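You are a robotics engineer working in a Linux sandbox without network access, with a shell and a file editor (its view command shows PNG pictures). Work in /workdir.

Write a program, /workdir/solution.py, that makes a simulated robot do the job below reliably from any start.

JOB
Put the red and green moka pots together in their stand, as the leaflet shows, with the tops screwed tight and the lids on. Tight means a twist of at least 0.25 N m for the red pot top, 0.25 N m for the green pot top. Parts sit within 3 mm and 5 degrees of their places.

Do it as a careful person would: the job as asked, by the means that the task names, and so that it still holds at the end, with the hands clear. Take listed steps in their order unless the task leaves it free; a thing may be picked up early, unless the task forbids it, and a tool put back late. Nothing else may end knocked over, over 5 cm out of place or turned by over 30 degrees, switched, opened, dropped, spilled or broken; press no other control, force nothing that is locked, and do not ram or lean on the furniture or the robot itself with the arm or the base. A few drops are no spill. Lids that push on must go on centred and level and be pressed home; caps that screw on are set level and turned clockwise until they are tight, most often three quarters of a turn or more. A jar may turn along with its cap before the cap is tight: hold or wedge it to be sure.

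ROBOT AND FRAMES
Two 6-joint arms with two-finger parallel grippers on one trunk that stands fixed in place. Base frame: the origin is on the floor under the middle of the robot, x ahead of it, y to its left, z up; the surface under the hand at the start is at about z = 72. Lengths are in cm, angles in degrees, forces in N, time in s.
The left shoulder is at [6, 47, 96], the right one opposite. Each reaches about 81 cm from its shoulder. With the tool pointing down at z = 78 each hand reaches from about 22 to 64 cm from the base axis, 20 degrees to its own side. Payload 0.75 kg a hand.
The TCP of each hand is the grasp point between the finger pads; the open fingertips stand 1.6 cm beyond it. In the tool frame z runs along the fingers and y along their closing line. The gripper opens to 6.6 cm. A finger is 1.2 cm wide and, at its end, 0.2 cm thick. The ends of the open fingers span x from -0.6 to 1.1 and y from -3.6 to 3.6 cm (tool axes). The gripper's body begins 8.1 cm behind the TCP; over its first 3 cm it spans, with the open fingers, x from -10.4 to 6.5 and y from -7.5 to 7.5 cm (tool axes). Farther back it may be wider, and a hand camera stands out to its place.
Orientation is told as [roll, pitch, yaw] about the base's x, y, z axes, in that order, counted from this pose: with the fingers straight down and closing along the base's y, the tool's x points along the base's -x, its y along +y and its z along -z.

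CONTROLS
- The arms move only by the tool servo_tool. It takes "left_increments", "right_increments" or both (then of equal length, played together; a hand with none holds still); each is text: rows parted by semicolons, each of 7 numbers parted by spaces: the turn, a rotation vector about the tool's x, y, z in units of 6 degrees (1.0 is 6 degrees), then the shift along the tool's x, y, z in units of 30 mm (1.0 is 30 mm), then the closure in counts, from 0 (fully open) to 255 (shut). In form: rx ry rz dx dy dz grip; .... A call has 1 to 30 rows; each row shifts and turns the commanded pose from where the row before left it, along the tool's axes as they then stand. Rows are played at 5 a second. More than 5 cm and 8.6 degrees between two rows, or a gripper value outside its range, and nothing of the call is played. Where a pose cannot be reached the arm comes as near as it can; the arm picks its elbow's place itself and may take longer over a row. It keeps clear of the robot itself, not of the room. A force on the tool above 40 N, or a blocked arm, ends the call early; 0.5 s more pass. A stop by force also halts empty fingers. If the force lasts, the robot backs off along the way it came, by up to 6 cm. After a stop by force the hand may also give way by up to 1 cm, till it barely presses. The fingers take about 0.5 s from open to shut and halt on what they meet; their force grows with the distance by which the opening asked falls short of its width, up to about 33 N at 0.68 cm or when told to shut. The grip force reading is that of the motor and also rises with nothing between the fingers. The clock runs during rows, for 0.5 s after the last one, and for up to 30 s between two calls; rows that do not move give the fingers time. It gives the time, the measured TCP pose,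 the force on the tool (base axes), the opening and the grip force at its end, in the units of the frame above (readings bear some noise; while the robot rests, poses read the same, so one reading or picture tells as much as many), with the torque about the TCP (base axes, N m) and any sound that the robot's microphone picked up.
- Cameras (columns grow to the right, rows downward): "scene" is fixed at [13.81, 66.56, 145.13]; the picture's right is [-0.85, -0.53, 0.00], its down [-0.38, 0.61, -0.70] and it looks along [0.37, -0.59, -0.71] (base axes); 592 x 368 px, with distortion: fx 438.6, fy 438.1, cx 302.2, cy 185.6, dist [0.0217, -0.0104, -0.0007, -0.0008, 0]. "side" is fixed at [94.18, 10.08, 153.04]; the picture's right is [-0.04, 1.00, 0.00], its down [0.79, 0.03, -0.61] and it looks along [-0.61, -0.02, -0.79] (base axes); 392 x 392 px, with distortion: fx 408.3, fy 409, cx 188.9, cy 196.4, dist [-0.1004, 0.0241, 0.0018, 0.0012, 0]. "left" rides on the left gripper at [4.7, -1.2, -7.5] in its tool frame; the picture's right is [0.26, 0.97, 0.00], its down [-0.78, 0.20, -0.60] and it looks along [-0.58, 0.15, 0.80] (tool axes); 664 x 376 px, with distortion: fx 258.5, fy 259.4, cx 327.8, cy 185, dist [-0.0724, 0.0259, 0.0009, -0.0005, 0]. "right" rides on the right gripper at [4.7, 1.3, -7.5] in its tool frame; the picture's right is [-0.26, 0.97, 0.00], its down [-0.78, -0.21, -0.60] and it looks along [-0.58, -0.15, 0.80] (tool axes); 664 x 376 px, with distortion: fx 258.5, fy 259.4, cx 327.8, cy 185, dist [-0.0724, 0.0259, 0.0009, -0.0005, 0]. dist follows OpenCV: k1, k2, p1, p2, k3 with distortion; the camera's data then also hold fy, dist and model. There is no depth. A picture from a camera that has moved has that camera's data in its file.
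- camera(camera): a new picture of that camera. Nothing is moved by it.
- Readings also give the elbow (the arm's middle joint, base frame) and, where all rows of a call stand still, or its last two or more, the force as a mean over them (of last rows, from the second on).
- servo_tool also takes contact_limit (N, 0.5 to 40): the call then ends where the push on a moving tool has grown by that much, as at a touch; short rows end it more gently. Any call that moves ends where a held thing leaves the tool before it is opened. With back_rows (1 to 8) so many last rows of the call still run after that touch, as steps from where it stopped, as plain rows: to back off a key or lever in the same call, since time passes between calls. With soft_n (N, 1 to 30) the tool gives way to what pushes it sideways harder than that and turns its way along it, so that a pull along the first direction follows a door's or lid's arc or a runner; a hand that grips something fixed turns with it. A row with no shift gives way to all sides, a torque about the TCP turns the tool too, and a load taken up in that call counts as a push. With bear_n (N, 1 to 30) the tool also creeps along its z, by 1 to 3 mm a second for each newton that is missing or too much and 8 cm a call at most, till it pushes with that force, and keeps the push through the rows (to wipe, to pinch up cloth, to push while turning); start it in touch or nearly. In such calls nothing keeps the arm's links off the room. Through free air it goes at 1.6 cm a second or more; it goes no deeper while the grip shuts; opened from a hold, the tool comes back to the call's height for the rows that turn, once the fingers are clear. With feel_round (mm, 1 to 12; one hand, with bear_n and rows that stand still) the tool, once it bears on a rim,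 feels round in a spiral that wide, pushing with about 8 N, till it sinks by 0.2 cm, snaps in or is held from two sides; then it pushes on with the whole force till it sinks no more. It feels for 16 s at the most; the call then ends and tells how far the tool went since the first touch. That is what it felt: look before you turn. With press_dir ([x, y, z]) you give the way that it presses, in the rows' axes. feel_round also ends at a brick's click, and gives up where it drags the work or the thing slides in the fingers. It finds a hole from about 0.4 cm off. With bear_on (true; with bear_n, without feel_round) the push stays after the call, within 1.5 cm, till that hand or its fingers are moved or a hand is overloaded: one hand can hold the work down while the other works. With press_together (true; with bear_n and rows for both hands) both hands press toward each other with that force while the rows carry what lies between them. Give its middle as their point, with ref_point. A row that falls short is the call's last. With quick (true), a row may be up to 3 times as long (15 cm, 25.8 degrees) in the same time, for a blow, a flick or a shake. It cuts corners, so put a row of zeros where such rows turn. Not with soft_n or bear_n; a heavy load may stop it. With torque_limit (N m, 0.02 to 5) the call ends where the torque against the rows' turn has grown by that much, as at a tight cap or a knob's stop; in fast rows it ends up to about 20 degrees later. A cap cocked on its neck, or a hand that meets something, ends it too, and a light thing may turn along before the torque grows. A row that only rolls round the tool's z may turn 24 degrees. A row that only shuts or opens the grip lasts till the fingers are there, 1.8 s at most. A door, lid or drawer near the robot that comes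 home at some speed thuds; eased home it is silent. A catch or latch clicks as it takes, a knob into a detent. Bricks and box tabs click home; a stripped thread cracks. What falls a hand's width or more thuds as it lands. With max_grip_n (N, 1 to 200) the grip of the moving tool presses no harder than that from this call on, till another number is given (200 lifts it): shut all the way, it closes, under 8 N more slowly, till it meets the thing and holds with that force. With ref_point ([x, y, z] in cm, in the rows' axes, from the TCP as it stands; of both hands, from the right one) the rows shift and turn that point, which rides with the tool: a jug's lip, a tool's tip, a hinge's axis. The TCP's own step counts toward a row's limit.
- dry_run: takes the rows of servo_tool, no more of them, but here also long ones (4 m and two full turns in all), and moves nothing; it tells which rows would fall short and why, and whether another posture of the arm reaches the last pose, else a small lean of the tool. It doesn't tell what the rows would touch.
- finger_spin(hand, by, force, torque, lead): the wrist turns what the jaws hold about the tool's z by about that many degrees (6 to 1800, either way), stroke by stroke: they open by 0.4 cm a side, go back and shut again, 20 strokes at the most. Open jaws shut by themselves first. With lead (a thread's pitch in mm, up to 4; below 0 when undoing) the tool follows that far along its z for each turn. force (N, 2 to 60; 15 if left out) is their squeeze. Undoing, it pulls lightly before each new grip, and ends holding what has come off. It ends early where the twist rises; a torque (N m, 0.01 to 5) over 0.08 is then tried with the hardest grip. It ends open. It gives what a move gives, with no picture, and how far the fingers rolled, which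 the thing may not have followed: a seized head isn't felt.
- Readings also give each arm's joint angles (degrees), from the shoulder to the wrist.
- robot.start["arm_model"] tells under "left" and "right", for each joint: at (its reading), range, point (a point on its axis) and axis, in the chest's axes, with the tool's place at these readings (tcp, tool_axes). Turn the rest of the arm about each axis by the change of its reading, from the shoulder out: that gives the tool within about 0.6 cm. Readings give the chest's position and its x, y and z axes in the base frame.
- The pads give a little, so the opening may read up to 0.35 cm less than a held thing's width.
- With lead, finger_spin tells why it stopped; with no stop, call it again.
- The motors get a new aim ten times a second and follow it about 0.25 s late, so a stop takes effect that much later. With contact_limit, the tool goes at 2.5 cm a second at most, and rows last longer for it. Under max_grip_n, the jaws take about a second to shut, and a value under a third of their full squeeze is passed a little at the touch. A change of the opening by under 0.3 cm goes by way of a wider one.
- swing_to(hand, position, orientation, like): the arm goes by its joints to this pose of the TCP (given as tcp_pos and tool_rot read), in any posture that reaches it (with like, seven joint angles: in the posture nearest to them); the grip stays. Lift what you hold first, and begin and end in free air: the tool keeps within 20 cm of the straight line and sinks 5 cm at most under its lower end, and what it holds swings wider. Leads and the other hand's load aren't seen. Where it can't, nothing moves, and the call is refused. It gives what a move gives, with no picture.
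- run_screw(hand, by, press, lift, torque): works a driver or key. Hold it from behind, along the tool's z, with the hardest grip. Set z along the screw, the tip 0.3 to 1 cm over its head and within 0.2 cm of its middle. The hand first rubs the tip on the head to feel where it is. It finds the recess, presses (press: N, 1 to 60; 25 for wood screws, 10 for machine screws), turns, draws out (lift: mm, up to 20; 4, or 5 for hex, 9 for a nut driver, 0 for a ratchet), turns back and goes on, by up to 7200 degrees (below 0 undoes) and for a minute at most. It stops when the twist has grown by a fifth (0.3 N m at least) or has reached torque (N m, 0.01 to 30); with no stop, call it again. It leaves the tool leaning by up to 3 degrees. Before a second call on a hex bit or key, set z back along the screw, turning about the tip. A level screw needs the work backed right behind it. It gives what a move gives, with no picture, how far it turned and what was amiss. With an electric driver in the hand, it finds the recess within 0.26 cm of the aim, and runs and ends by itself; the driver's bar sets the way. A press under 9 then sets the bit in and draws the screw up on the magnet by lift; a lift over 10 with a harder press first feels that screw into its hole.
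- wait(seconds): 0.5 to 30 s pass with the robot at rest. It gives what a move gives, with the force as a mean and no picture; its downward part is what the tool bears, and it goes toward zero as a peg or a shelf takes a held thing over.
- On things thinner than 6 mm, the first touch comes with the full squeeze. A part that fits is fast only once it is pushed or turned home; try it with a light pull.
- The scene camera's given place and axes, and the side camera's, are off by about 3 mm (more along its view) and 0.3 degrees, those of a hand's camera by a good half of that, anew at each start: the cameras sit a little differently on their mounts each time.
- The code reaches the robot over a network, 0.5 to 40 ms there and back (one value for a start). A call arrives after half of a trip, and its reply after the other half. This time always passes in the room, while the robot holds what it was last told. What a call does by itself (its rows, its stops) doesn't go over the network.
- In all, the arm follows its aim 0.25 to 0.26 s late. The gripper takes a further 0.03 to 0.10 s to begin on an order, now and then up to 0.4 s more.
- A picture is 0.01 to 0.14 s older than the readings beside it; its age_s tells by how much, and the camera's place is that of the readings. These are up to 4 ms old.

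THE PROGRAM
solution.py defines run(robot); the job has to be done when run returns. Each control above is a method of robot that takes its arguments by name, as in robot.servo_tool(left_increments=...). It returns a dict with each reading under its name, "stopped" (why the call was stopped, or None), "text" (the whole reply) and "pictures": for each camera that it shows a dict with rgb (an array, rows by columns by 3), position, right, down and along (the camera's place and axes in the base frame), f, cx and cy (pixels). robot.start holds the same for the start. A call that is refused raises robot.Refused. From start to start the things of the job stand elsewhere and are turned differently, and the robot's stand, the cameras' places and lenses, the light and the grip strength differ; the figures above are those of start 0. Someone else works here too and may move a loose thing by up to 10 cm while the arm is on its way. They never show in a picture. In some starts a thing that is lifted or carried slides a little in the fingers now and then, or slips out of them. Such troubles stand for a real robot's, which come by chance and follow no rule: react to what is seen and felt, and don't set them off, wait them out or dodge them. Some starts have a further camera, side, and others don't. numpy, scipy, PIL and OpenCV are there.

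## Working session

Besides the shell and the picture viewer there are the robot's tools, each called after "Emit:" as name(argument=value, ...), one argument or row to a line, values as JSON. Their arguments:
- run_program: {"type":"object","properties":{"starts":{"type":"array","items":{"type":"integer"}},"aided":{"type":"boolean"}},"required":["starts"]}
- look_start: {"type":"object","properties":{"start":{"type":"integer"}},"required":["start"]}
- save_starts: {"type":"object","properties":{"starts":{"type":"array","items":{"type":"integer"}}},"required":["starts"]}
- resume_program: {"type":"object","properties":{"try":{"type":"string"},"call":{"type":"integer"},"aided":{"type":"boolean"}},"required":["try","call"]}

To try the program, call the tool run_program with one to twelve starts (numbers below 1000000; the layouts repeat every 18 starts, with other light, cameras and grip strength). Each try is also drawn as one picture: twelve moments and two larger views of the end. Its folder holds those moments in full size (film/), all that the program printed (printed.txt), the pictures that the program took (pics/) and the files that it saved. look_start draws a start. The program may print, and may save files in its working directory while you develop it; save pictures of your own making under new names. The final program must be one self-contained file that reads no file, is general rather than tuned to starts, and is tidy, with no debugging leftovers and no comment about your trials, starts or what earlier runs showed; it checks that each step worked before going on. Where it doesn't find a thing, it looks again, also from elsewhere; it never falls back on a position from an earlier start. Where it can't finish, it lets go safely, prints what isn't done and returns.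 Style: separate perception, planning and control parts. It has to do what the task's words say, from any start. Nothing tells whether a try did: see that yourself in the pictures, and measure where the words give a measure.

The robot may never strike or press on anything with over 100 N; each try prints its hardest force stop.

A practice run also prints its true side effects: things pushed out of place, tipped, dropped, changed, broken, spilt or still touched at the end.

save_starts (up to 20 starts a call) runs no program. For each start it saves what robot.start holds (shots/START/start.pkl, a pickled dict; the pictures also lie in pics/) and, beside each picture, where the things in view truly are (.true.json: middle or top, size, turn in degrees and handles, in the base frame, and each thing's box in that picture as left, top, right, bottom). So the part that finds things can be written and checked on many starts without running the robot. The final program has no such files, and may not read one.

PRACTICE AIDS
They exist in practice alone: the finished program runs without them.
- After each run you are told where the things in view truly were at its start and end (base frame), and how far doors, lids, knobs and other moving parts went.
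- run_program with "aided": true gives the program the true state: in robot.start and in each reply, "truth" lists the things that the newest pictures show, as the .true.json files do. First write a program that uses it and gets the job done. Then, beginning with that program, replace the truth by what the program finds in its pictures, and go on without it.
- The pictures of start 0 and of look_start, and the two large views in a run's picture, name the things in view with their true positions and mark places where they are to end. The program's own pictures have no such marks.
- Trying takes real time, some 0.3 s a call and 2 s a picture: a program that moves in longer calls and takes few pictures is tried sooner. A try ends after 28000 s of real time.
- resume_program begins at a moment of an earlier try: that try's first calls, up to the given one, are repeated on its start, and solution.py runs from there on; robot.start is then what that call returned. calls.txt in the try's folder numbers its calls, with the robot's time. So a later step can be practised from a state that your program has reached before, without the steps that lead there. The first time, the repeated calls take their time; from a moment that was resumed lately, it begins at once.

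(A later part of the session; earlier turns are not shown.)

```bash
cd /workdir; cat src/a2_things.py src/p_plan.py
```

```text
# ======================================================================================
# The things of the job
# ======================================================================================

SIZES = ("large", "small")  # the red pot and the green pot
KINDS = ("boiler", "funnel", "gasket", "plate", "top", "lid")  # in the leaflet's order


@dataclass(frozen=True)
class Shape:
    """A round part. Heights count from its foot."""
    kind: str
    size: str
    radius: float
    height: float
    rings: tuple        # radius and height of the edges that show from above
    seat: float         # height of its foot over the board when it has been set in its place
    entry: float        # how far over its seat it meets the part under it
    held_width: float
    held_height: float  # where the pads touch it
    tip_height: float   # of the fingertips when they hold it
    squeeze: float      # N

    def __str__(self):
        return f"{self.size} {self.kind}"

    @property
    def overlap(self):
        """How far the fingers reach down beside it."""
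        return self.height - self.tip_height


def pot_shapes(size):
    neck, tall, top = (2.4, 6.2, 7.4) if size == "large" else (2.0, 5.4, 6.4)
    cup, rim = tall - 0.92, tall + 1.5
    return [
        Shape("boiler", size, neck + 0.6, tall, ((neck + 0.02, tall), (neck - 0.22, tall)),
              1.5, 0.9, 2 * neck + 1.1, tall - 2.2, tall - 2.8, 20),
        Shape("funnel", size, neck, cup, ((neck + 0.035, cup), (neck - 0.36, cup)),
              2.5, 3.0, 2 * neck - 0.15, cup - 0.05, cup - 0.55, 12),
        Shape("gasket", size, neck + 0.25, 0.8, ((neck + 0.27, 0.78), (neck - 0.44, 0.55)),
              rim - 0.3, 0.4, 2 * neck + 0.45, 0.5, 0.18, 12),
        Shape("plate", size, neck - 0.15, 1.2, ((neck - 0.15, 0.15),),
              rim + 0.3, 0.3, 1.1, 0.85, 0.4, 12),
        Shape("top", size, neck + 0.7, top, ((neck + 0.71, top), (neck + 0.47, top), (0.42, top - 1.2)),
              rim - 0.85, 1.4, 2 * neck + 1.3, top - 0.3, top - 2.4, 30),
        Shape("lid", size, neck + 0.7, 3.1, ((neck + 0.7, 0.8), (0.57, 3.1)),
              rim + top - 2.0, 0.7, 1.5, 2.6, 1.8, 20)]


SHAPES = {(shape.kind, size): shape for size in SIZES for shape in pot_shapes(size)}
HANDLE_LENGTH = 3.2  # beyond a top's rim
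THREAD_TRAVEL = 0.5  # how far a top sinks as it is screwed on

STAND_SIZE, POCKET_FLOOR = (21.0, 8.4, 2.4), 1.5
POCKETS = {"large": (-6.0, 3.07), "small": (6.0, 2.67)}  # place along the stand, radius

BOARD_SIZE = (54.0, 33.0)
HOLDERS = ((5.0, -11.5, 0.0), (-5.0, -11.5, 0.0))  # on the board, for the funnels
RAILS = ((14.0, -11.5, 0.0), (-14.0, -11.5, 0.0))  # on the board, for the filter plates
HOLDER_RADIUS, HOLDER_HEIGHT, RAIL_HEIGHT = 1.5, 1.6, 0.7


# ======================================================================================
# Planning: what is where, and how the hands get there
# ======================================================================================

OPEN_WIDTH, TIP_DEPTH = 6.6, 1.6
FINGERTIP = np.array([0.0, 0.0, TIP_DEPTH])
PAD = np.array([(x, 0.0, z) for x in np.linspace(-0.6, 0.7, 9) for z in np.linspace(-2.0, TIP_DEPTH, 25)])
LINE_OF_SIGHT = np.array([-0.35, 0.0, 0.94])  # the part of the picture that the fingers leave free
CAMERA_PLACE = np.array([4.7, 0.0, -7.5])
BODY_EDGE = np.array([-10.4, 0.0, -8.1])  # the lowest point of the gripper's body when it leans
SCREWING_DEPTH = 5.15  # of the fingertips under a top's rim, so that the step in the fingers bears on it
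EASY_REACH = 56.5  # from the shoulder, for a hand that points straight down

# Aim ahead of the board's middle and toward the arm's own side; the hand's height; then in
# degrees its yaw from the arm's heading, its lean and its sideways tilt.
SURVEY = [(0, 16, 24, 0, -28, 0), (6, 16, 20, 55, -10, 12), (-4, 16, 24, 115, -15, 0),
          (-8, 4, 21, 60, -15, -15), (0, 0, 26, 0, -20, -10), (0, -14, 25, 0, -5, 0),
          (10, -4, 19, 15, 12, 15), (-6, 0, 20, -45, -5, 15), (-4, 14, 25, -120, -10, 10),
          (4, 16, 22, -60, -15, -15), (14, 16, 19, 0, 15, -12)]
SURVEY_SHIFTS = np.array([(0.0, 0.0, 0.0), (-4.0, 5.0, -1.0), (3.0, -5.0, 2.0)])  # for looking again

# The lean in degrees that counts as one unit of trouble, and the trouble of setting a part down on the way.
EASY_LEAN = {"boiler": 12, "funnel": 14, "gasket": 11, "plate": 14, "top": 12, "lid": 16}
RELAY_COST = {"boiler": 4, "funnel": 12, "gasket": 3, "plate": 4, "top": 4, "lid": 3}


def cost_of(option):
    return option[0]


def hand_points(opening):
    """Points on the outside of the fingers, the gripper's body and its camera, in the tool frame."""
    depths = (-6.0, -3.7, TIP_DEPTH)
    points = []
    for z in np.linspace(-6.0, TIP_DEPTH, 11):
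        front, back, thick = (np.interp(z, depths, v) for v in ((-3.5, -2.9, -0.6), (1.9, 1.9, 0.9), (4, 2.6, 0.3)))
        points += [(x, sign * (opening / 2 + y), z) for x in np.linspace(front, back, 4)
                   for y in (0, thick) for sign in (1, -1)]
    points += [(x, y, -8.1) for x in np.linspace(-10.4, 6.5, 10) for y in np.linspace(-7.5, 7.5, 9)]
    points += [(x, y, -6.8) for x in (3.0, 5.0, 7.0) for y in np.linspace(-3.5, 3.5, 5)]
    return np.array(points)


def hull_points(shape):
    """Points round a part, in its own frame."""
    points = Outline.rings([(shape.radius, 0.0), (shape.radius, shape.rings[0][1]), (0.8, shape.height)], 0.8).points
    if shape.kind == "top":
        points = np.vstack([points, [(shape.radius + HANDLE_LENGTH, 0, z) for z in (2.0, shape.height)]])
    return points


def open_width(width):
    """How wide the fingers open beside a thing of this width."""
    return min(OPEN_WIDTH, width + 1.5)


def look_height(shape):
    """How far over its grip on a part the hand stops to look at it."""
    return max(3.5, shape.overlap + 2.0)


def hand_pose(shape, foot, yaw, lean):
    """Where the hand is when it holds the part that stands upright at `foot`."""
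    axes = hand_axes(yaw, lean)
    pad = PAD @ axes.T
    height = shape.tip_height - pad[:, 2].min()
    touching = np.abs(pad[:, 2] + height - shape.held_height) < 0.2
    return Pose(foot + at_height(-pad[touching].mean(0), height), axes)


class Obstacles:
    """Upright cylinders, each as x, y, radius and the height of its top."""

    def __init__(self, cylinders):
        self.cylinders = np.array(cylinders, float).reshape(-1, 4)

    def clearance(self, points):
        x, y, radius, top = self.cylinders[self.cylinders[:, 3] > points[:, 2].min() - 4].T
        gaps = np.maximum(np.hypot(points[:, :1] - x, points[:, 1:2] - y) - radius, points[:, 2:] - top)
        return gaps.min(initial=4.0)

    def headroom(self, points, aside):
        """How far the points are above whatever is under them or within `aside`."""
        x, y, radius, top = self.cylinders.T
        near = np.hypot(points[:, :1] - x, points[:, 1:2] - y) < radius + aside
        return (points[:, 2:] - top)[near].min(initial=np.inf)


class Bench:
    """What is known about the things."""

    def __init__(self, board, stand, parts):
        self.board, self.stand, self.parts, self.placed = board, stand, parts, set()
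        self.floor = board.pose.point[2]

    def stack(self, size):
        """The parts of a pot that are in their places, from the bottom up."""
        return [self.parts[SHAPES[kind, size]] for kind in KINDS if SHAPES[kind, size] in self.placed]

    def loose(self):
        """The parts that aren't in their places yet, in the leaflet's order."""
        return [self.parts[SHAPES[kind, size]] for kind in KINDS for size in SIZES
                if SHAPES[kind, size] not in self.placed]

    def is_due(self, part):
        """Whether a part is the next one of its pot."""
        return KINDS.index(part.shape.kind) == len(self.stack(part.shape.size))

    def doubt(self, size):
        """Has the uppermost part of a pot looked at again. A top stays: it has caught on its boiler."""
        self.placed -= {part.shape for part in self.stack(size)[-1:] if part.shape.kind != "top"}

    def base(self, size):
        """The thing that the next part of a pot goes onto."""
        return ([self.stand] + self.stack(size))[-1]

    def pocket(self, size):
        return self.stand.pose.to_world([POCKETS[size][0], 0, 0])

    def axis(self, size):
        return self.base(size).pose.point if self.stack(size) else self.pocket(size)

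    def seat(self, shape):
        return at_height(self.axis(shape.size), self.floor + shape.seat)

    def align_stack(self, size, point):
        for part in self.stack(size):
            part.pose = upright(at_height(point, part.pose.point[2]), part.pose.yaw)

    def settle(self, part):
        """Counts a part as placed if it sits right on its seat. Tells whether it does."""
        shape, seat = part.shape, self.seat(part.shape)
        if norm((part.middle - seat)[:2]) > 0.35 or abs(part.pose.point[2] - seat[2]) > 0.35 or part.pose.tilt > rad(4.5):
            return False
        middle, part.pose = part.middle, upright(seat, part.pose.yaw)
        self.placed.add(shape)
        self.align_stack(shape.size, middle)
        return True

    def move_stand(self, pose):
        for shape in self.placed:
            self.parts[shape].pose = pose @ self.stand.pose.inverse @ self.parts[shape].pose
        self.stand.pose = pose

    def obstacles(self, without=()):
        cylinders = []

        def add(pose, places, radius, height):
            cylinders.extend((x, y, radius, z + height) for x, y, z in pose.to_world(np.array(places, float)))

        add(self.board.pose, HOLDERS, HOLDER_RADIUS, HOLDER_HEIGHT)
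        add(self.board.pose, [np.add(rail, (0, y, 0)) for rail in RAILS for y in (-2, 0, 2)], 1.4, RAIL_HEIGHT)
        if self.stand not in without:
            add(self.stand.pose, [(x, y, 0) for x in np.linspace(-9.3, 9.3, 11) for y in (-3, 0, 3)], 1.45, STAND_SIZE[2])
        for shape, part in self.parts.items():
            if part not in without:
                add(part.pose, [(0, 0, 0)], shape.radius, shape.height)
                if shape.kind == "top":
                    add(part.pose, [(shape.radius + x, 0, 0) for x in (0.7, 1.7, 2.7)], 0.7, shape.height - 0.4)
        return Obstacles(cylinders)

    def free_spots(self, part):
        """Places on the board where a part can be set down."""
        obstacles = self.obstacles([part])
        room = part.shape.radius + (HANDLE_LENGTH + 0.7 if part.shape.kind == "top" else 1.5)
        x, y, radius, _ = obstacles.cylinders.T
        spots = self.board.pose.to_world([(x, y, 0.0) for x in range(-22, 23, 2) for y in range(-12, 13, 2)])
        return [spot for spot in spots if (np.hypot(spot[0] - x, spot[1] - y) - radius).min() > room]


@dataclass
class Move:
    """How one hand takes a part and sets it down."""
    cost: float
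    side: str
    lean: float
    pick_yaw: float
    place_yaw: float
    spot: np.ndarray = None  # where it is set down on the way, if it can't go straight to its seat


@dataclass
class Hold:
    """A part in a hand."""
    part: Thing
    move: Move
    grasp: Pose  # of the part, in the tool frame
    view: View   # shows what the hand and the part hide from the camera

    def hand_pose(self, foot, yaw):
        """Where the hand is, with this yaw, when the part stands upright at `foot`."""
        return upright(foot, yaw - hand_yaw(self.grasp.axes.T)) @ self.grasp.inverse


class Planner:
    def __init__(self, chains, bench):
        self.chains, self.bench = chains, bench

    def best_yaw(self, side, shape, foot, lean, obstacles, handle=None):
        """The cost and the yaw of the best way to have the hand at a part that stands at `foot`."""
        chain, points, best = self.chains[side], hand_points(open_width(shape.held_width)), (np.inf, 0.0)
        for offset in sorted(range(-140, 141, 10), key=abs):
            yaw = chain.heading(foot) + rad(offset)
            cost = (offset / 90) ** 2 * (1 + (lean / rad(15)) ** 2)
            if handle is not None:
                askew = abs(wrap(2 * (yaw - handle))) / 2
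                cost += (askew / rad(35)) ** 2 if askew < rad(45) else np.inf
            if cost >= best[0]:
                continue
            pose = hand_pose(shape, foot, yaw, lean)
            slack = min(chain.slack(pose), chain.slack(pose.shifted(UP * 10)) + 0.5)
            if slack > 1.3 and pose.to_world(BODY_EDGE)[2] > self.bench.floor + 1.0:
                clearance = obstacles.clearance(pose.to_world(points))
                if clearance > 0.2:
                    cost += 0.6 * max(0.0, 3.0 - slack) ** 2 + 3.0 * max(0.0, 1.3 - clearance) ** 2
                    best = min(best, (cost, yaw))
        return best

    def direct_move(self, part, start, end):
        """The best move of a part from the pose `start` to the point `end` by one hand."""
        shape, bench = part.shape, self.bench
        obstacles = bench.obstacles([part, *bench.stack(shape.size)])
        handle = start.yaw if shape.kind == "top" and start is part.pose else None
        best = Move(np.inf, "", 0.0, 0.0, 0.0)
        for lean in range(0, 46, 3):
            for side in self.chains:
                cost = (lean / EASY_LEAN[shape.kind]) ** 2
                if cost < best.cost:
                    pick, pick_yaw = self.best_yaw(side, shape, start.point, rad(lean), obstacles, handle)
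                    place, place_yaw = self.best_yaw(side, shape, end, rad(lean), obstacles)
                    if cost + pick + place < best.cost:
                        best = Move(cost + pick + place, side, rad(lean), pick_yaw, place_yaw)
        return best

    def lean_cost(self, shape, start, end):
        """A quick guess at the cost of a direct move, from the distances alone."""
        distance = min(max(norm((point - chain.shoulder)[:2]) for point in (start, end))
                       for chain in self.chains.values())
        return (deg(math.asin(np.clip((distance - EASY_REACH) / 20, 0, 1))) / EASY_LEAN[shape.kind]) ** 2

    def move(self, part):
        """The next move that brings a part toward its seat, or None."""
        shape, seat = part.shape, self.bench.seat(part.shape)
        best, extra = self.direct_move(part, part.pose, seat), RELAY_COST[shape.kind]
        if best.cost > extra:
            spots = sorted(self.bench.free_spots(part), key=lambda spot: self.lean_cost(shape, part.pose.point, spot)
                           + self.lean_cost(shape, spot, seat))
            for spot in spots[:12]:
                first = self.direct_move(part, part.pose, spot)
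                cost = extra + first.cost + self.direct_move(part, upright(spot), seat).cost
                if cost < best.cost:
                    best = replace(first, cost=cost, spot=spot)
        return best if np.isfinite(best.cost) else None

    def holding_yaw(self, hold, foot):
        """The hand's yaw for setting the held part down at `foot`, or None if it can't."""
        obstacles = self.bench.obstacles([hold.part, *self.bench.stack(hold.part.shape.size)])
        cost, yaw = self.best_yaw(hold.move.side, hold.part.shape, foot, hold.move.lean, obstacles)
        return yaw if np.isfinite(cost) else None

    def seating_yaw(self, hold):
        """The hand's yaw for setting the held part in its place, or None if it has to go elsewhere first."""
        if hold.move.spot is None and self.bench.is_due(hold.part):
            return self.holding_yaw(hold, self.bench.seat(hold.part.shape))
        return None

    def resting_place(self, hold):
        """A spot on the board for the held part and the hand's yaw there, or None."""
        wanted = hold.part.pose.point if hold.move.spot is None else hold.move.spot
        for spot in sorted(self.bench.free_spots(hold.part), key=lambda spot: norm((spot - wanted)[:2])):
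            if (yaw := self.holding_yaw(hold, spot)) is not None:
                return spot, yaw
        return None

    def screwing_side(self, point):
        """The arm whose shoulder is nearest to a point, and how far that is."""
        distance, side = min((norm((point - chain.shoulder)[:2]), side) for side, chain in self.chains.items())
        return side, distance

    def screwing_grip(self, side, top):
        """The grip on a top, clear of its handle, from which the hand can roll farthest."""
        chain = self.chains[side]
        heading = chain.heading(top.pose.point)
        rolls = [wrap(top.pose.yaw + rad(half + askew) - heading) for half in (0, 180) for askew in range(-28, 29, 4)]
        point = top.pose.point + UP * (top.shape.height - SCREWING_DEPTH + TIP_DEPTH)
        return Pose(point, hand_axes(heading + max(roll for roll in rolls if roll < ROLL_RANGE)))

    def handle_turn(self, top):
        """How far a pot must turn clockwise for its handle to point as in the leaflet."""
        angle = (top.pose.yaw - self.bench.stand.pose.yaw - np.pi) % (2 * np.pi)
        return angle if abs(wrap(angle)) > rad(10) else 0.0

    def stand_shift(self, home):
        """The shift of the empty stand that brings it within easy reach, keeping it near `home`."""
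        bench = self.bench
        obstacles = bench.obstacles([bench.stand])
        edge = bench.stand.pose.to_world(Outline.rectangle(*STAND_SIZE[:2], -1.0, 1.0).points)
        room = min(0.8, obstacles.clearance(edge) - 0.1)

        def cost(shift):
            distances = [self.screwing_side(bench.axis(size) + shift)[1] for size in SIZES]
            moves = [min(self.lean_cost(part.shape, part.pose.point, bench.axis(part.shape.size) + shift),
                         RELAY_COST[part.shape.kind] + 1) for part in bench.loose()]
            astray = min(norm(shift), norm((bench.stand.pose.point + shift - home)[:2]))
            return (sum(2 * max(0.0, distance - EASY_REACH) ** 2 for distance in distances) + 0.5 * sum(moves)
                    + 2.0 * shift.any() + 0.2 * norm(shift) + 20 * max(0.0, astray - 4.0))

        ticks = np.arange(-10, 10.1, 0.5)
        for shift in sorted((np.array([x, y, 0.0]) for x in ticks for y in ticks), key=cost):
            if all(obstacles.clearance(edge + shift * share) >= room for share in np.linspace(0, 1, 8)):
                return shift
        return np.zeros(3)

    def stand_grip(self, shift):
        """The side, pose and width of a pinch on the wall of one of the stand's pockets, or None."""
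        stand, obstacles, options = self.bench.stand.pose, self.bench.obstacles([self.bench.stand]), []
        for along, radius in POCKETS.values():
            for outward, extent in (((0, 1, 0), STAND_SIZE[1] / 2), ((0, -1, 0), STAND_SIZE[1] / 2),
                                    ((np.sign(along), 0, 0), STAND_SIZE[0] / 2 - abs(along))):
                wall = stand.to_world(np.multiply(outward, (radius + extent) / 2) + [along, 0, POCKET_FLOOR + 0.25])
                for (side, chain), flip in itertools.product(self.chains.items(), (1, -1)):
                    axes = hand_axes(bearing(stand.axes @ outward) + flip * np.pi / 2)
                    poses = [Pose(wall + UP * TIP_DEPTH + shift * share, axes) for share in (0, 0.5, 1)]
                    clearance = min(obstacles.clearance(pose.to_world(hand_points(3.5))) for pose in poses)
                    slack = min(chain.slack(pose.shifted(UP * 8)) for pose in poses)
                    if clearance > 0.5 and slack > 1.0 and abs(chain.roll(poses[0])) < rad(150):
                        cost = 0.3 * abs(chain.roll(poses[0])) - min(clearance, 2) - 0.3 * min(slack, 5)
                        options.append((cost, side, poses[0], extent - radius))
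        return min(options, key=cost_of)[1:] if options else None

    def safe_height(self, poses, points, without=()):
        """How high the TCP must be in these poses for these points of the tool frame to clear the things."""
        swept = np.vstack([Pose(at_height(pose.point, 0.0), pose.axes).to_world(points) for pose in poses])
        return 2.0 - min(self.bench.obstacles(without).headroom(swept, 1.5), swept[:, 2].min() - self.bench.floor)

    def raised(self, pose, points, without=()):
        return Pose(at_height(pose.point, max(pose.point[2], self.safe_height([pose], points, without))), pose.axes)

    def route(self, side, start, goal, points, without=()):
        """Poses that take these points of the tool frame up, over the things and down to `goal`."""
        chain = self.chains[side]
        way = [start] + chain.line(start, goal, 1.5)
        height = self.safe_height(way, points, without)
        if norm((goal.point - start.point)[:2]) > 10:  # someone may have put a tall part in the way
            tallest = max([part.shape.height for part in self.bench.loose()], default=0.0)
            height = max(height, self.bench.floor + tallest + 1.5 - min((points @ pose.axes[2]).min() for pose in way))
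        up, over = (Pose(at_height(pose.point, max(pose.point[2], height)), pose.axes) for pose in (start, goal))
        near = Pose(at_height(goal.point, min(goal.point[2] + 2.0, over.point[2])), goal.axes)
        legs = ((start, up, 2.0), (up, over, 3.0), (over, near, 2.0), (near, goal, 0.7))
        return [pose for leg in legs for pose in chain.line(*leg)]

    def peek_poses(self, side, goal, points, view, target, without):
        """A pose on either side of `goal` from which the camera sees the target past what the hand holds."""
        chain, edges = self.chains[side], target.pose.to_world(target.outline.points)

        def option(back, aside):
            shift = aside * goal.axes[:, 1] - back * level(hand_yaw(goal.axes))
            pose = chain.drawn_in(self.raised(goal.shifted(shift), points, without), 1.0)
            seen = view.sees(view.tool.to_world(pose.to_local(edges))).mean()
            return 0.03 * norm(pose.point - goal.point) - seen, pose

        best = [min((option(back, sign * aside) for back in (-3, -1.5, 0, 1.5) for aside in (0, 5, 6.5, 8)), key=cost_of)
                for sign in (1, -1)]
        return [pose for _, pose in sorted(best, key=cost_of)]


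def viewpoint(chain, aim, height, yaw, lean, tilt=0.0):
    """A pose from which the camera sees `aim`, drawn in toward the shoulder as far as needed."""
    mirror = np.sign(chain.shoulder[1])
    axes = hand_axes(chain.heading(aim) + mirror * rad(yaw), rad(lean)) @ turn([mirror * rad(tilt), 0, 0])
    sight, camera = axes @ LINE_OF_SIGHT, axes @ CAMERA_PLACE
    return chain.drawn_in(Pose(aim - camera + sight * (height + camera[2]) / sight[2], axes), 2.5)


def survey_poses(chain, middle):
    mirror = np.sign(chain.shoulder[1])
    return [viewpoint(chain, middle + [ahead, mirror * aside, 0], *rest) for ahead, aside, *rest in SURVEY]


def search_poses(chain, middle, view):
    """A few poses from which the camera, hindered as it is in `view`, sees all round a point."""
    area = middle + np.array([(x, y, 0) for x in range(-12, 13, 2) for y in range(-12, 13, 2) if math.hypot(x, y) < 13])
    aims = [middle] + [middle + 7.0 * level(angle) for angle in rad([0, 90, 180, 270])]
    options = [viewpoint(chain, aim, 20.0, yaw, lean)
               for aim in aims for yaw in range(-120, 121, 40) for lean in (-20, -5, 10)]
    rays = [pose.to_world(CAMERA_PLACE) - area for pose in options]
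    merits = np.array([view.sees(view.tool.to_world(pose.to_local(area))) * (ray[:, 2] / norm(ray, axis=1)) ** 3
                       for pose, ray in zip(options, rays)])
    wanted, poses = np.ones(len(area)), []
    for _ in range(4):
        best = np.argmax(merits @ wanted)
        wanted, merits[best] = wanted * (1 - 0.8 * merits[best]), 0.0
        poses.append(options[best])
    return sorted(poses, key=chain.roll)


def parking_pose(chain):
    return Pose(chain.shoulder + [24.0, 0.0, 4.0], hand_axes(0.0))
```

```bash
cd /workdir; cat src/a_geometry.py src/b_view.py
```

```text
import collections
import itertools
import math
from dataclasses import dataclass, replace

import cv2
import numpy as np
from scipy import ndimage, sparse
from scipy.optimize import linear_sum_assignment
from scipy.sparse import csgraph
from scipy.spatial.transform import Rotation

# ======================================================================================
# Geometry and kinematics (cm and radians, unless a name or comment says degrees)
# ======================================================================================

UP = np.array([0.0, 0.0, 1.0])
TOOL_DOWN = np.diag([-1.0, 1.0, -1.0])
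MOVING_JOINTS = [0, 1, 3, 4, 5, 6]
rad, deg, norm = np.radians, np.degrees, np.linalg.norm
ROLL_RANGE = rad(166)  # of the last joint, either way, with some to spare


def turn(vector):
    """Rotation matrix of a rotation vector."""
    return cv2.Rodrigues(np.asarray(vector, float))[0]


def turn_of(matrix):
    """Rotation vector of a rotation matrix."""
    return Rotation.from_matrix(matrix).as_rotvec()


def nearest_rotation(matrix):
    left, _, right = np.linalg.svd(matrix)
    return left @ right


def wrap(angle):
    return (angle + np.pi) % (2 * np.pi) - np.pi


def bearing(vector):
    return math.atan2(vector[1], vector[0])


def level(angle):
    """Level unit vector with this bearing."""
    return np.array([math.cos(angle), math.sin(angle), 0.0])


def at_height(point, z):
    return np.array([point[0], point[1], z], float)


def hand_yaw(axes):
    """The bearing that the hand's camera faces."""
    return bearing(axes[:, 1]) - np.pi / 2


def hand_axes(yaw, lean=0.0):
    """Tool axes with the camera facing `yaw` and the fingers leaning that way by `lean`."""
    return turn(UP * yaw) @ turn([0.0, -lean, 0.0]) @ TOOL_DOWN


@dataclass
class Pose:
    point: np.ndarray
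    axes: np.ndarray

    def to_world(self, local):
        return self.point + np.asarray(local) @ self.axes.T

    def to_local(self, world):
        return (np.asarray(world) - self.point) @ self.axes

    def shifted(self, shift):
        return Pose(self.point + shift, self.axes)

    def turned(self, vector, about):
        rotation = turn(vector)
        return Pose(about + rotation @ (self.point - about), rotation @ self.axes)

    def __matmul__(self, local):
        return Pose(self.to_world(local.point), self.axes @ local.axes)

    @property
    def inverse(self):
        return Pose(-self.point @ self.axes, self.axes.T)

    @property
    def yaw(self):
        return bearing(self.axes[:, 0])

    @property
    def tilt(self):
        return math.acos(min(1.0, abs(self.axes[2, 2])))

    def error_to(self, other):
        return np.r_[other.point - self.point, turn_of(other.axes @ self.axes.T)]


def upright(point, yaw=0.0):
    return Pose(np.array(point, float), turn(UP * yaw))


class Chain:
    """The six joints of one arm."""

    def __init__(self, model, chest):
        self.home = rad(np.array(model["at"])[MOVING_JOINTS])
        self.limits = rad(np.array(model["range"])[MOVING_JOINTS])
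        self.points = chest.to_world(np.array(model["point"])[MOVING_JOINTS])
        axes = np.array(model["axis"])[MOVING_JOINTS] @ chest.axes.T
        self.axes = axes / norm(axes, axis=1)[:, None]
        tool_axes = nearest_rotation(chest.axes @ np.array(model["tool_axes"]).T)
        self.tool = Pose(chest.to_world(model["tcp"]), tool_axes)
        self.shoulder, elbow, wrist = self.points[[1, 2, 4]]
        self.span = norm(elbow - self.shoulder) + norm(wrist - elbow)
        self.hand_length = norm(self.tool.point - wrist)

    def state(self, joints):
        """Tool pose, Jacobian and a point on each joint's axis."""
        rotation, shift = np.eye(3), np.zeros(3)
        axes, points = np.zeros((6, 3)), np.zeros((6, 3))
        for i in range(6):
            axes[i], points[i] = rotation @ self.axes[i], rotation @ self.points[i] + shift
            rotation = rotation @ turn(self.axes[i] * (joints[i] - self.home[i]))
            shift = points[i] - rotation @ self.points[i]
        pose = Pose(rotation @ self.tool.point + shift, rotation @ self.tool.axes)
        return pose, np.vstack([np.cross(axes, pose.point - points).T, axes.T]), points

    def pose(self, joints):
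        return self.state(joints)[0]

    def solve(self, pose, seed):
        """Joint angles near `seed` that bring the tool to `pose`, or as near as they can."""
        joints = np.array(seed, float)
        for _ in range(40):
            reached, jacobian, _ = self.state(joints)
            error = reached.error_to(pose)
            if np.abs(error).max() < 1e-5:
                break
            step = np.linalg.solve(jacobian.T @ jacobian + 1e-4 * np.eye(6), jacobian.T @ error)
            joints = np.clip(joints + step * min(1.0, 0.25 / np.abs(step).max()), *self.limits.T)
        return joints

    def wrist(self, pose):
        return pose.point - self.hand_length * pose.axes[:, 2]

    def slack(self, pose):
        """How much farther the arm could stretch with the hand turned as in `pose`."""
        return self.span - norm(self.wrist(pose) - self.shoulder)

    def heading(self, point):
        return bearing(point - self.shoulder)

    def roll(self, pose):
        """About the angle of the last joint in `pose`."""
        return wrap(hand_yaw(pose.axes) - self.heading(self.wrist(pose)))

    def line(self, start, end, step):
        """Poses on the straight way, `step` cm apart, with the roll kept inside the wrist's range."""
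        swing = self.roll(end) - self.roll(start)
        swing += wrap(self.heading(self.wrist(end)) - self.heading(self.wrist(start)))
        tilt, shift = turn_of(turn(-UP * swing) @ end.axes @ start.axes.T), end.point - start.point
        count = max(1, math.ceil(norm(shift) / step), math.ceil(math.hypot(swing, norm(tilt)) / rad(7.0)))
        return [self.drawn_in(Pose(start.point + shift * share,
                                   turn(UP * swing * share) @ turn(tilt * share) @ start.axes), 0.5)
                for share in np.arange(1, count + 1) / count]

    def drawn_in(self, pose, slack):
        """The pose, shifted toward the shoulder if the arm would have less slack than that."""
        offset = self.wrist(pose) - self.shoulder
        excess = norm(offset[:2]) - math.sqrt(max((self.span - slack) ** 2 - offset[2] ** 2, 0.0))
        return pose.shifted(-level(bearing(offset)) * max(excess, 0.0))


# ======================================================================================
# Perception: pictures and edges
# ======================================================================================

# Outline of the finger on the tool's +y side, with y counted from its pad.
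FINGER_OUTLINE = np.array(
    [(x, y, 1.65) for x in (-0.6, 0.8) for y in (0.0, 0.3)]
    + [(x, y, -3.7) for x in (-2.9, 1.3) for y in (0.3, 2.2)]
    + [(1.9, 1.2, -3.7), (1.9, 2.6, -3.7)]
    + [(x, y, -6.0) for x in (-3.5, 1.6) for y in (0.3, 4.0)])


def sample(image, pixels):
    """Bilinear samples of an image at an array of (column, row) places."""
    flat = np.asarray(pixels, np.float32).reshape(-1, 2)
    padded = np.vstack([flat, np.zeros((-len(flat) % 512, 2), np.float32)]).reshape(-1, 512, 2)
    values = cv2.remap(image, padded, None, cv2.INTER_LINEAR, borderMode=cv2.BORDER_CONSTANT)
    values = values.reshape(-1, *image.shape[2:])[:len(flat)]
    return values.reshape(pixels.shape[:-1] + image.shape[2:])


class View:
    """A picture and the camera that took it."""

    def __init__(self, picture):
        self.rgb = np.ascontiguousarray(picture["rgb"])
        self.focal = np.array([picture["f"], picture.get("fy", picture["f"])], float)
        self.middle = np.array([picture["cx"], picture["cy"]], float)
        self.distortion = np.array(picture.get("dist", np.zeros(5)), float)
        axes = nearest_rotation(np.array([picture[k] for k in ("right", "down", "along")]).T)
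        self.camera = Pose(np.array(picture["position"], float), axes)
        self.tone = cv2.GaussianBlur(self.rgb.astype(np.float32) / 255, (0, 0), 0.6) ** 0.7
        self.free = np.zeros(self.rgb.shape[:2], np.float32)  # 1 where the picture shows the room
        self.free[4:-4, 4:-4] = 1

    def hide(self, points):
        """Leaves the convex thing with these corner points out of the picture's free part."""
        hull = cv2.convexHull(self.project(points).round().astype(np.int32))
        cv2.fillConvexPoly(self.free, hull, 0)
        cv2.polylines(self.free, [hull], True, 0, 6)

    def project(self, points):
        local = self.camera.to_local(points)
        depth = np.maximum(local[..., 2], 0.05)
        x, y = local[..., 0] / depth, local[..., 1] / depth
        r2 = np.minimum(x * x + y * y, 9.0)
        k1, k2, p1, p2, k3 = self.distortion
        gain = 1 + r2 * (k1 + r2 * (k2 + r2 * k3))
        bent = np.stack([x * gain + 2 * p1 * x * y + p2 * (r2 + 2 * x * x),
                         y * gain + p1 * (r2 + 2 * y * y) + 2 * p2 * x * y], -1)
        return np.clip(bent * self.focal + self.middle, -4000, 4000)

    def undistort(self, pixels):
        matrix = np.diag(np.r_[self.focal, 1.0])
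        matrix[:2, 2] = self.middle
        pixels = np.asarray(pixels, float).reshape(-1, 1, 2)
        flat = cv2.undistortPointsIter(pixels, matrix, self.distortion, None, None, (3, 30, 1e-8))
        return flat.reshape(-1, 2)

    def sees(self, points):
        return sample(self.free, self.project(points)) > 0.99

    def normals(self, points, tangents):
        """Pixels of points on a curve and the curve's normals in the picture."""
        pixels = self.project(points)
        along = self.project(points + 0.01 * tangents) - pixels
        along /= norm(along, axis=-1, keepdims=True) + 1e-12
        return pixels, np.stack([-along[..., 1], along[..., 0]], -1)

    def trace(self, points, tangents, reach):
        """Looks for the edge within `reach` pixels of each point on a curve."""
        pixels, normals = self.normals(points, tangents)
        steps = np.arange(-reach - 0.75, reach + 0.8, 0.25)
        profile = sample(self.tone, pixels[:, None] + steps[:, None] * normals[:, None])
        change, steps = profile[:, 4:] - profile[:, :-4], steps[2:-2]
        strength = norm(change, axis=2)
        peak = np.zeros(strength.shape, bool)
        peak[:, 1:-1] = (strength[:, 1:-1] >= strength[:, :-2]) & (strength[:, 1:-1] > strength[:, 2:])
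        merit = peak * np.sqrt(strength) * np.exp(-0.5 * (steps / reach) ** 2)
        rows, best = np.arange(len(points)), np.clip(merit.argmax(1), 1, len(steps) - 2)
        before, top, after = (strength[rows, best + k] for k in (-1, 0, 1))
        fine = np.clip(0.5 * (before - after) / (before - 2 * top + after - 1e-9), -1, 1)
        visible = sample(self.free, pixels) > 0.99
        found = visible & (merit.max(1) > 0)
        slope = np.stack([((self.project(points + 0.01 * axis) - pixels) * normals).sum(1) / 0.01
                          for axis in np.eye(3)], 1)
        return Trace(steps[best] + 0.25 * fine, slope, top * found, np.sign(change[rows, best].sum(1)), visible)


class HandView(View):
    """A hand camera's picture, with the arm's readings when it was taken."""

    def __init__(self, picture, side, joints, read_tool, opening):
        super().__init__(picture)
        self.side, self.joints, self.tool = side, joints, read_tool
        self.mount = Pose(read_tool.to_local(self.camera.point), read_tool.axes.T @ self.camera.axes)
        for sign in (1, -1):
            self.hide(read_tool.to_world((FINGER_OUTLINE + [0, opening / 2, 0]) * [1, sign, 1]))


@dataclass
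class Trace:
    offset: np.ndarray    # pixels from each point to its edge
    slope: np.ndarray     # pixels that the point moves that way for a cm along x, y and z
    strength: np.ndarray
    sign: np.ndarray      # 1 where the picture gets brighter that way
    visible: np.ndarray


def edge_weights(strength, miss, reach):
    return strength ** 2 / (strength ** 2 + 0.04 ** 2) / (1 + (miss / (0.4 * reach)) ** 2) ** 2


@dataclass
class Outline:
    """Edges of a thing as points with tangents, in the thing's own frame."""
    points: np.ndarray
    tangents: np.ndarray

    @staticmethod
    def rings(rings, spacing=0.2):
        points, tangents = [], []
        for radius, height in rings:
            count = max(16, int(2 * np.pi * radius / spacing))
            angle = np.arange(count) * 2 * np.pi / count
            cos, sin, one = np.cos(angle), np.sin(angle), np.ones(count)
            points.append(np.c_[radius * cos, radius * sin, height * one])
            tangents.append(np.c_[-sin, cos, 0 * one])
        return Outline(np.vstack(points), np.vstack(tangents))

    @staticmethod
    def lines(lines, height, spacing=0.2):
        points, tangents = [], []
        for start, end in np.array(lines, float):
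            count = max(1, int(norm(end - start) / spacing))
            share = (np.arange(count)[:, None] + 0.5) / count
            points.append(np.c_[start + share * (end - start), np.full(count, height)])
            tangents.append(np.tile(np.r_[(end - start) / norm(end - start), 0.0], (count, 1)))
        return Outline(np.vstack(points), np.vstack(tangents))

    @staticmethod
    def rectangle(length, width, height, spacing):
        corners = np.array([(1, 1), (-1, 1), (-1, -1), (1, -1)]) * [length / 2, width / 2]
        return Outline.lines(list(zip(corners, np.roll(corners, -1, 0))), height, spacing)

    def shifted(self, shift):
        return Outline(self.points + shift, self.tangents)

    def __add__(self, other):
        return Outline(np.vstack([self.points, other.points]), np.vstack([self.tangents, other.tangents]))


@dataclass
class Fit:
    pose: Pose
    support: float  # share of the visible outline that lies on an edge
    seen: float     # share of the outline that is visible


def edge_scores(views, points, tangents):
    """How well each row of points, with their tangents, lies on edges in the views."""
    total, count = 0.0, 0.0
    for view in views:
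        pixels, normals = view.normals(points, tangents)
        soft = cv2.GaussianBlur(view.tone, (0, 0), 1.0)
        slope_x, slope_y = (sample(cv2.Sobel(soft, -1, *order), pixels) for order in ((1, 0), (0, 1)))
        across = norm(slope_x * normals[..., :1] + slope_y * normals[..., 1:], axis=-1)
        along = norm(slope_x * normals[..., 1:] - slope_y * normals[..., :1], axis=-1)
        visible = sample(view.free, pixels) > 0.99
        total = total + (visible * (across - 2 * along).clip(0) / (across + 0.25)).sum(1)
        count = count + visible.sum(1)
    return total / (count + 0.25 * points.shape[1])


def search_outline(view, outline, pose, span, step=0.07):
    """The few level shifts of `pose`, within `span`, at which the outline lies best on edges."""
    ticks = np.arange(-span, span + 1e-6, step)
    shifts = np.stack(np.meshgrid(ticks, ticks, [0.0]), -1).reshape(-1, 1, 3)
    scores = edge_scores([view], pose.to_world(outline.points[::2]) + shifts, outline.tangents[::2] @ pose.axes.T)
    peaks = scores * (scores == ndimage.maximum_filter(scores.reshape(len(ticks), -1), 3).ravel())
    return [pose.shifted(shift) for shift in shifts[np.argsort(-peaks)[:3], 0]]


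def fit_outline(views, outline, pose, spread, reaches=(4, 3, 2, 1.5, 1.5)):
    """Refines `pose` so that the outline lies on the edges in the views.

    `spread` is how far the pose may be off: three shifts and three turns along its own axes.
    Bright things bleed into dark ones in a picture; that shift is fitted along with the pose.
    """
    start, bleed = pose, 0.1
    frame = np.kron(np.eye(2), start.axes)
    prior = np.zeros((7, 7))
    prior[:6, :6] = frame @ np.diag(1 / np.square(spread)) @ frame.T
    prior[6, 6] = 1 / 0.1 ** 2
    for reach in reaches:
        points, tangents = pose.to_world(outline.points), outline.tangents @ pose.axes.T
        traces = [view.trace(points, tangents, reach) for view in views]
        rows = np.vstack([np.c_[trace.slope, np.cross(points - pose.point, trace.slope), -trace.sign]
                          for trace in traces])
        offset = np.concatenate([trace.offset for trace in traces])
        strength = np.concatenate([trace.strength for trace in traces])
        wanted = np.r_[pose.error_to(start), 0.1]
        step = np.r_[np.zeros(6), bleed]
        for _ in range(4):
            weighted = rows.T * edge_weights(strength, offset - rows @ step, reach)
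            step = np.linalg.solve(weighted @ rows + prior, weighted @ offset + prior @ wanted)
        pose, bleed = Pose(pose.point + step[:3], turn(step[3:6]) @ pose.axes), step[6]
    visible = np.concatenate([trace.visible for trace in traces])
    hits = (np.abs(offset - rows @ step) < 0.6) & (strength > 0.025)
    return Fit(pose, hits.sum() / max(visible.sum(), 1), visible.mean())
```

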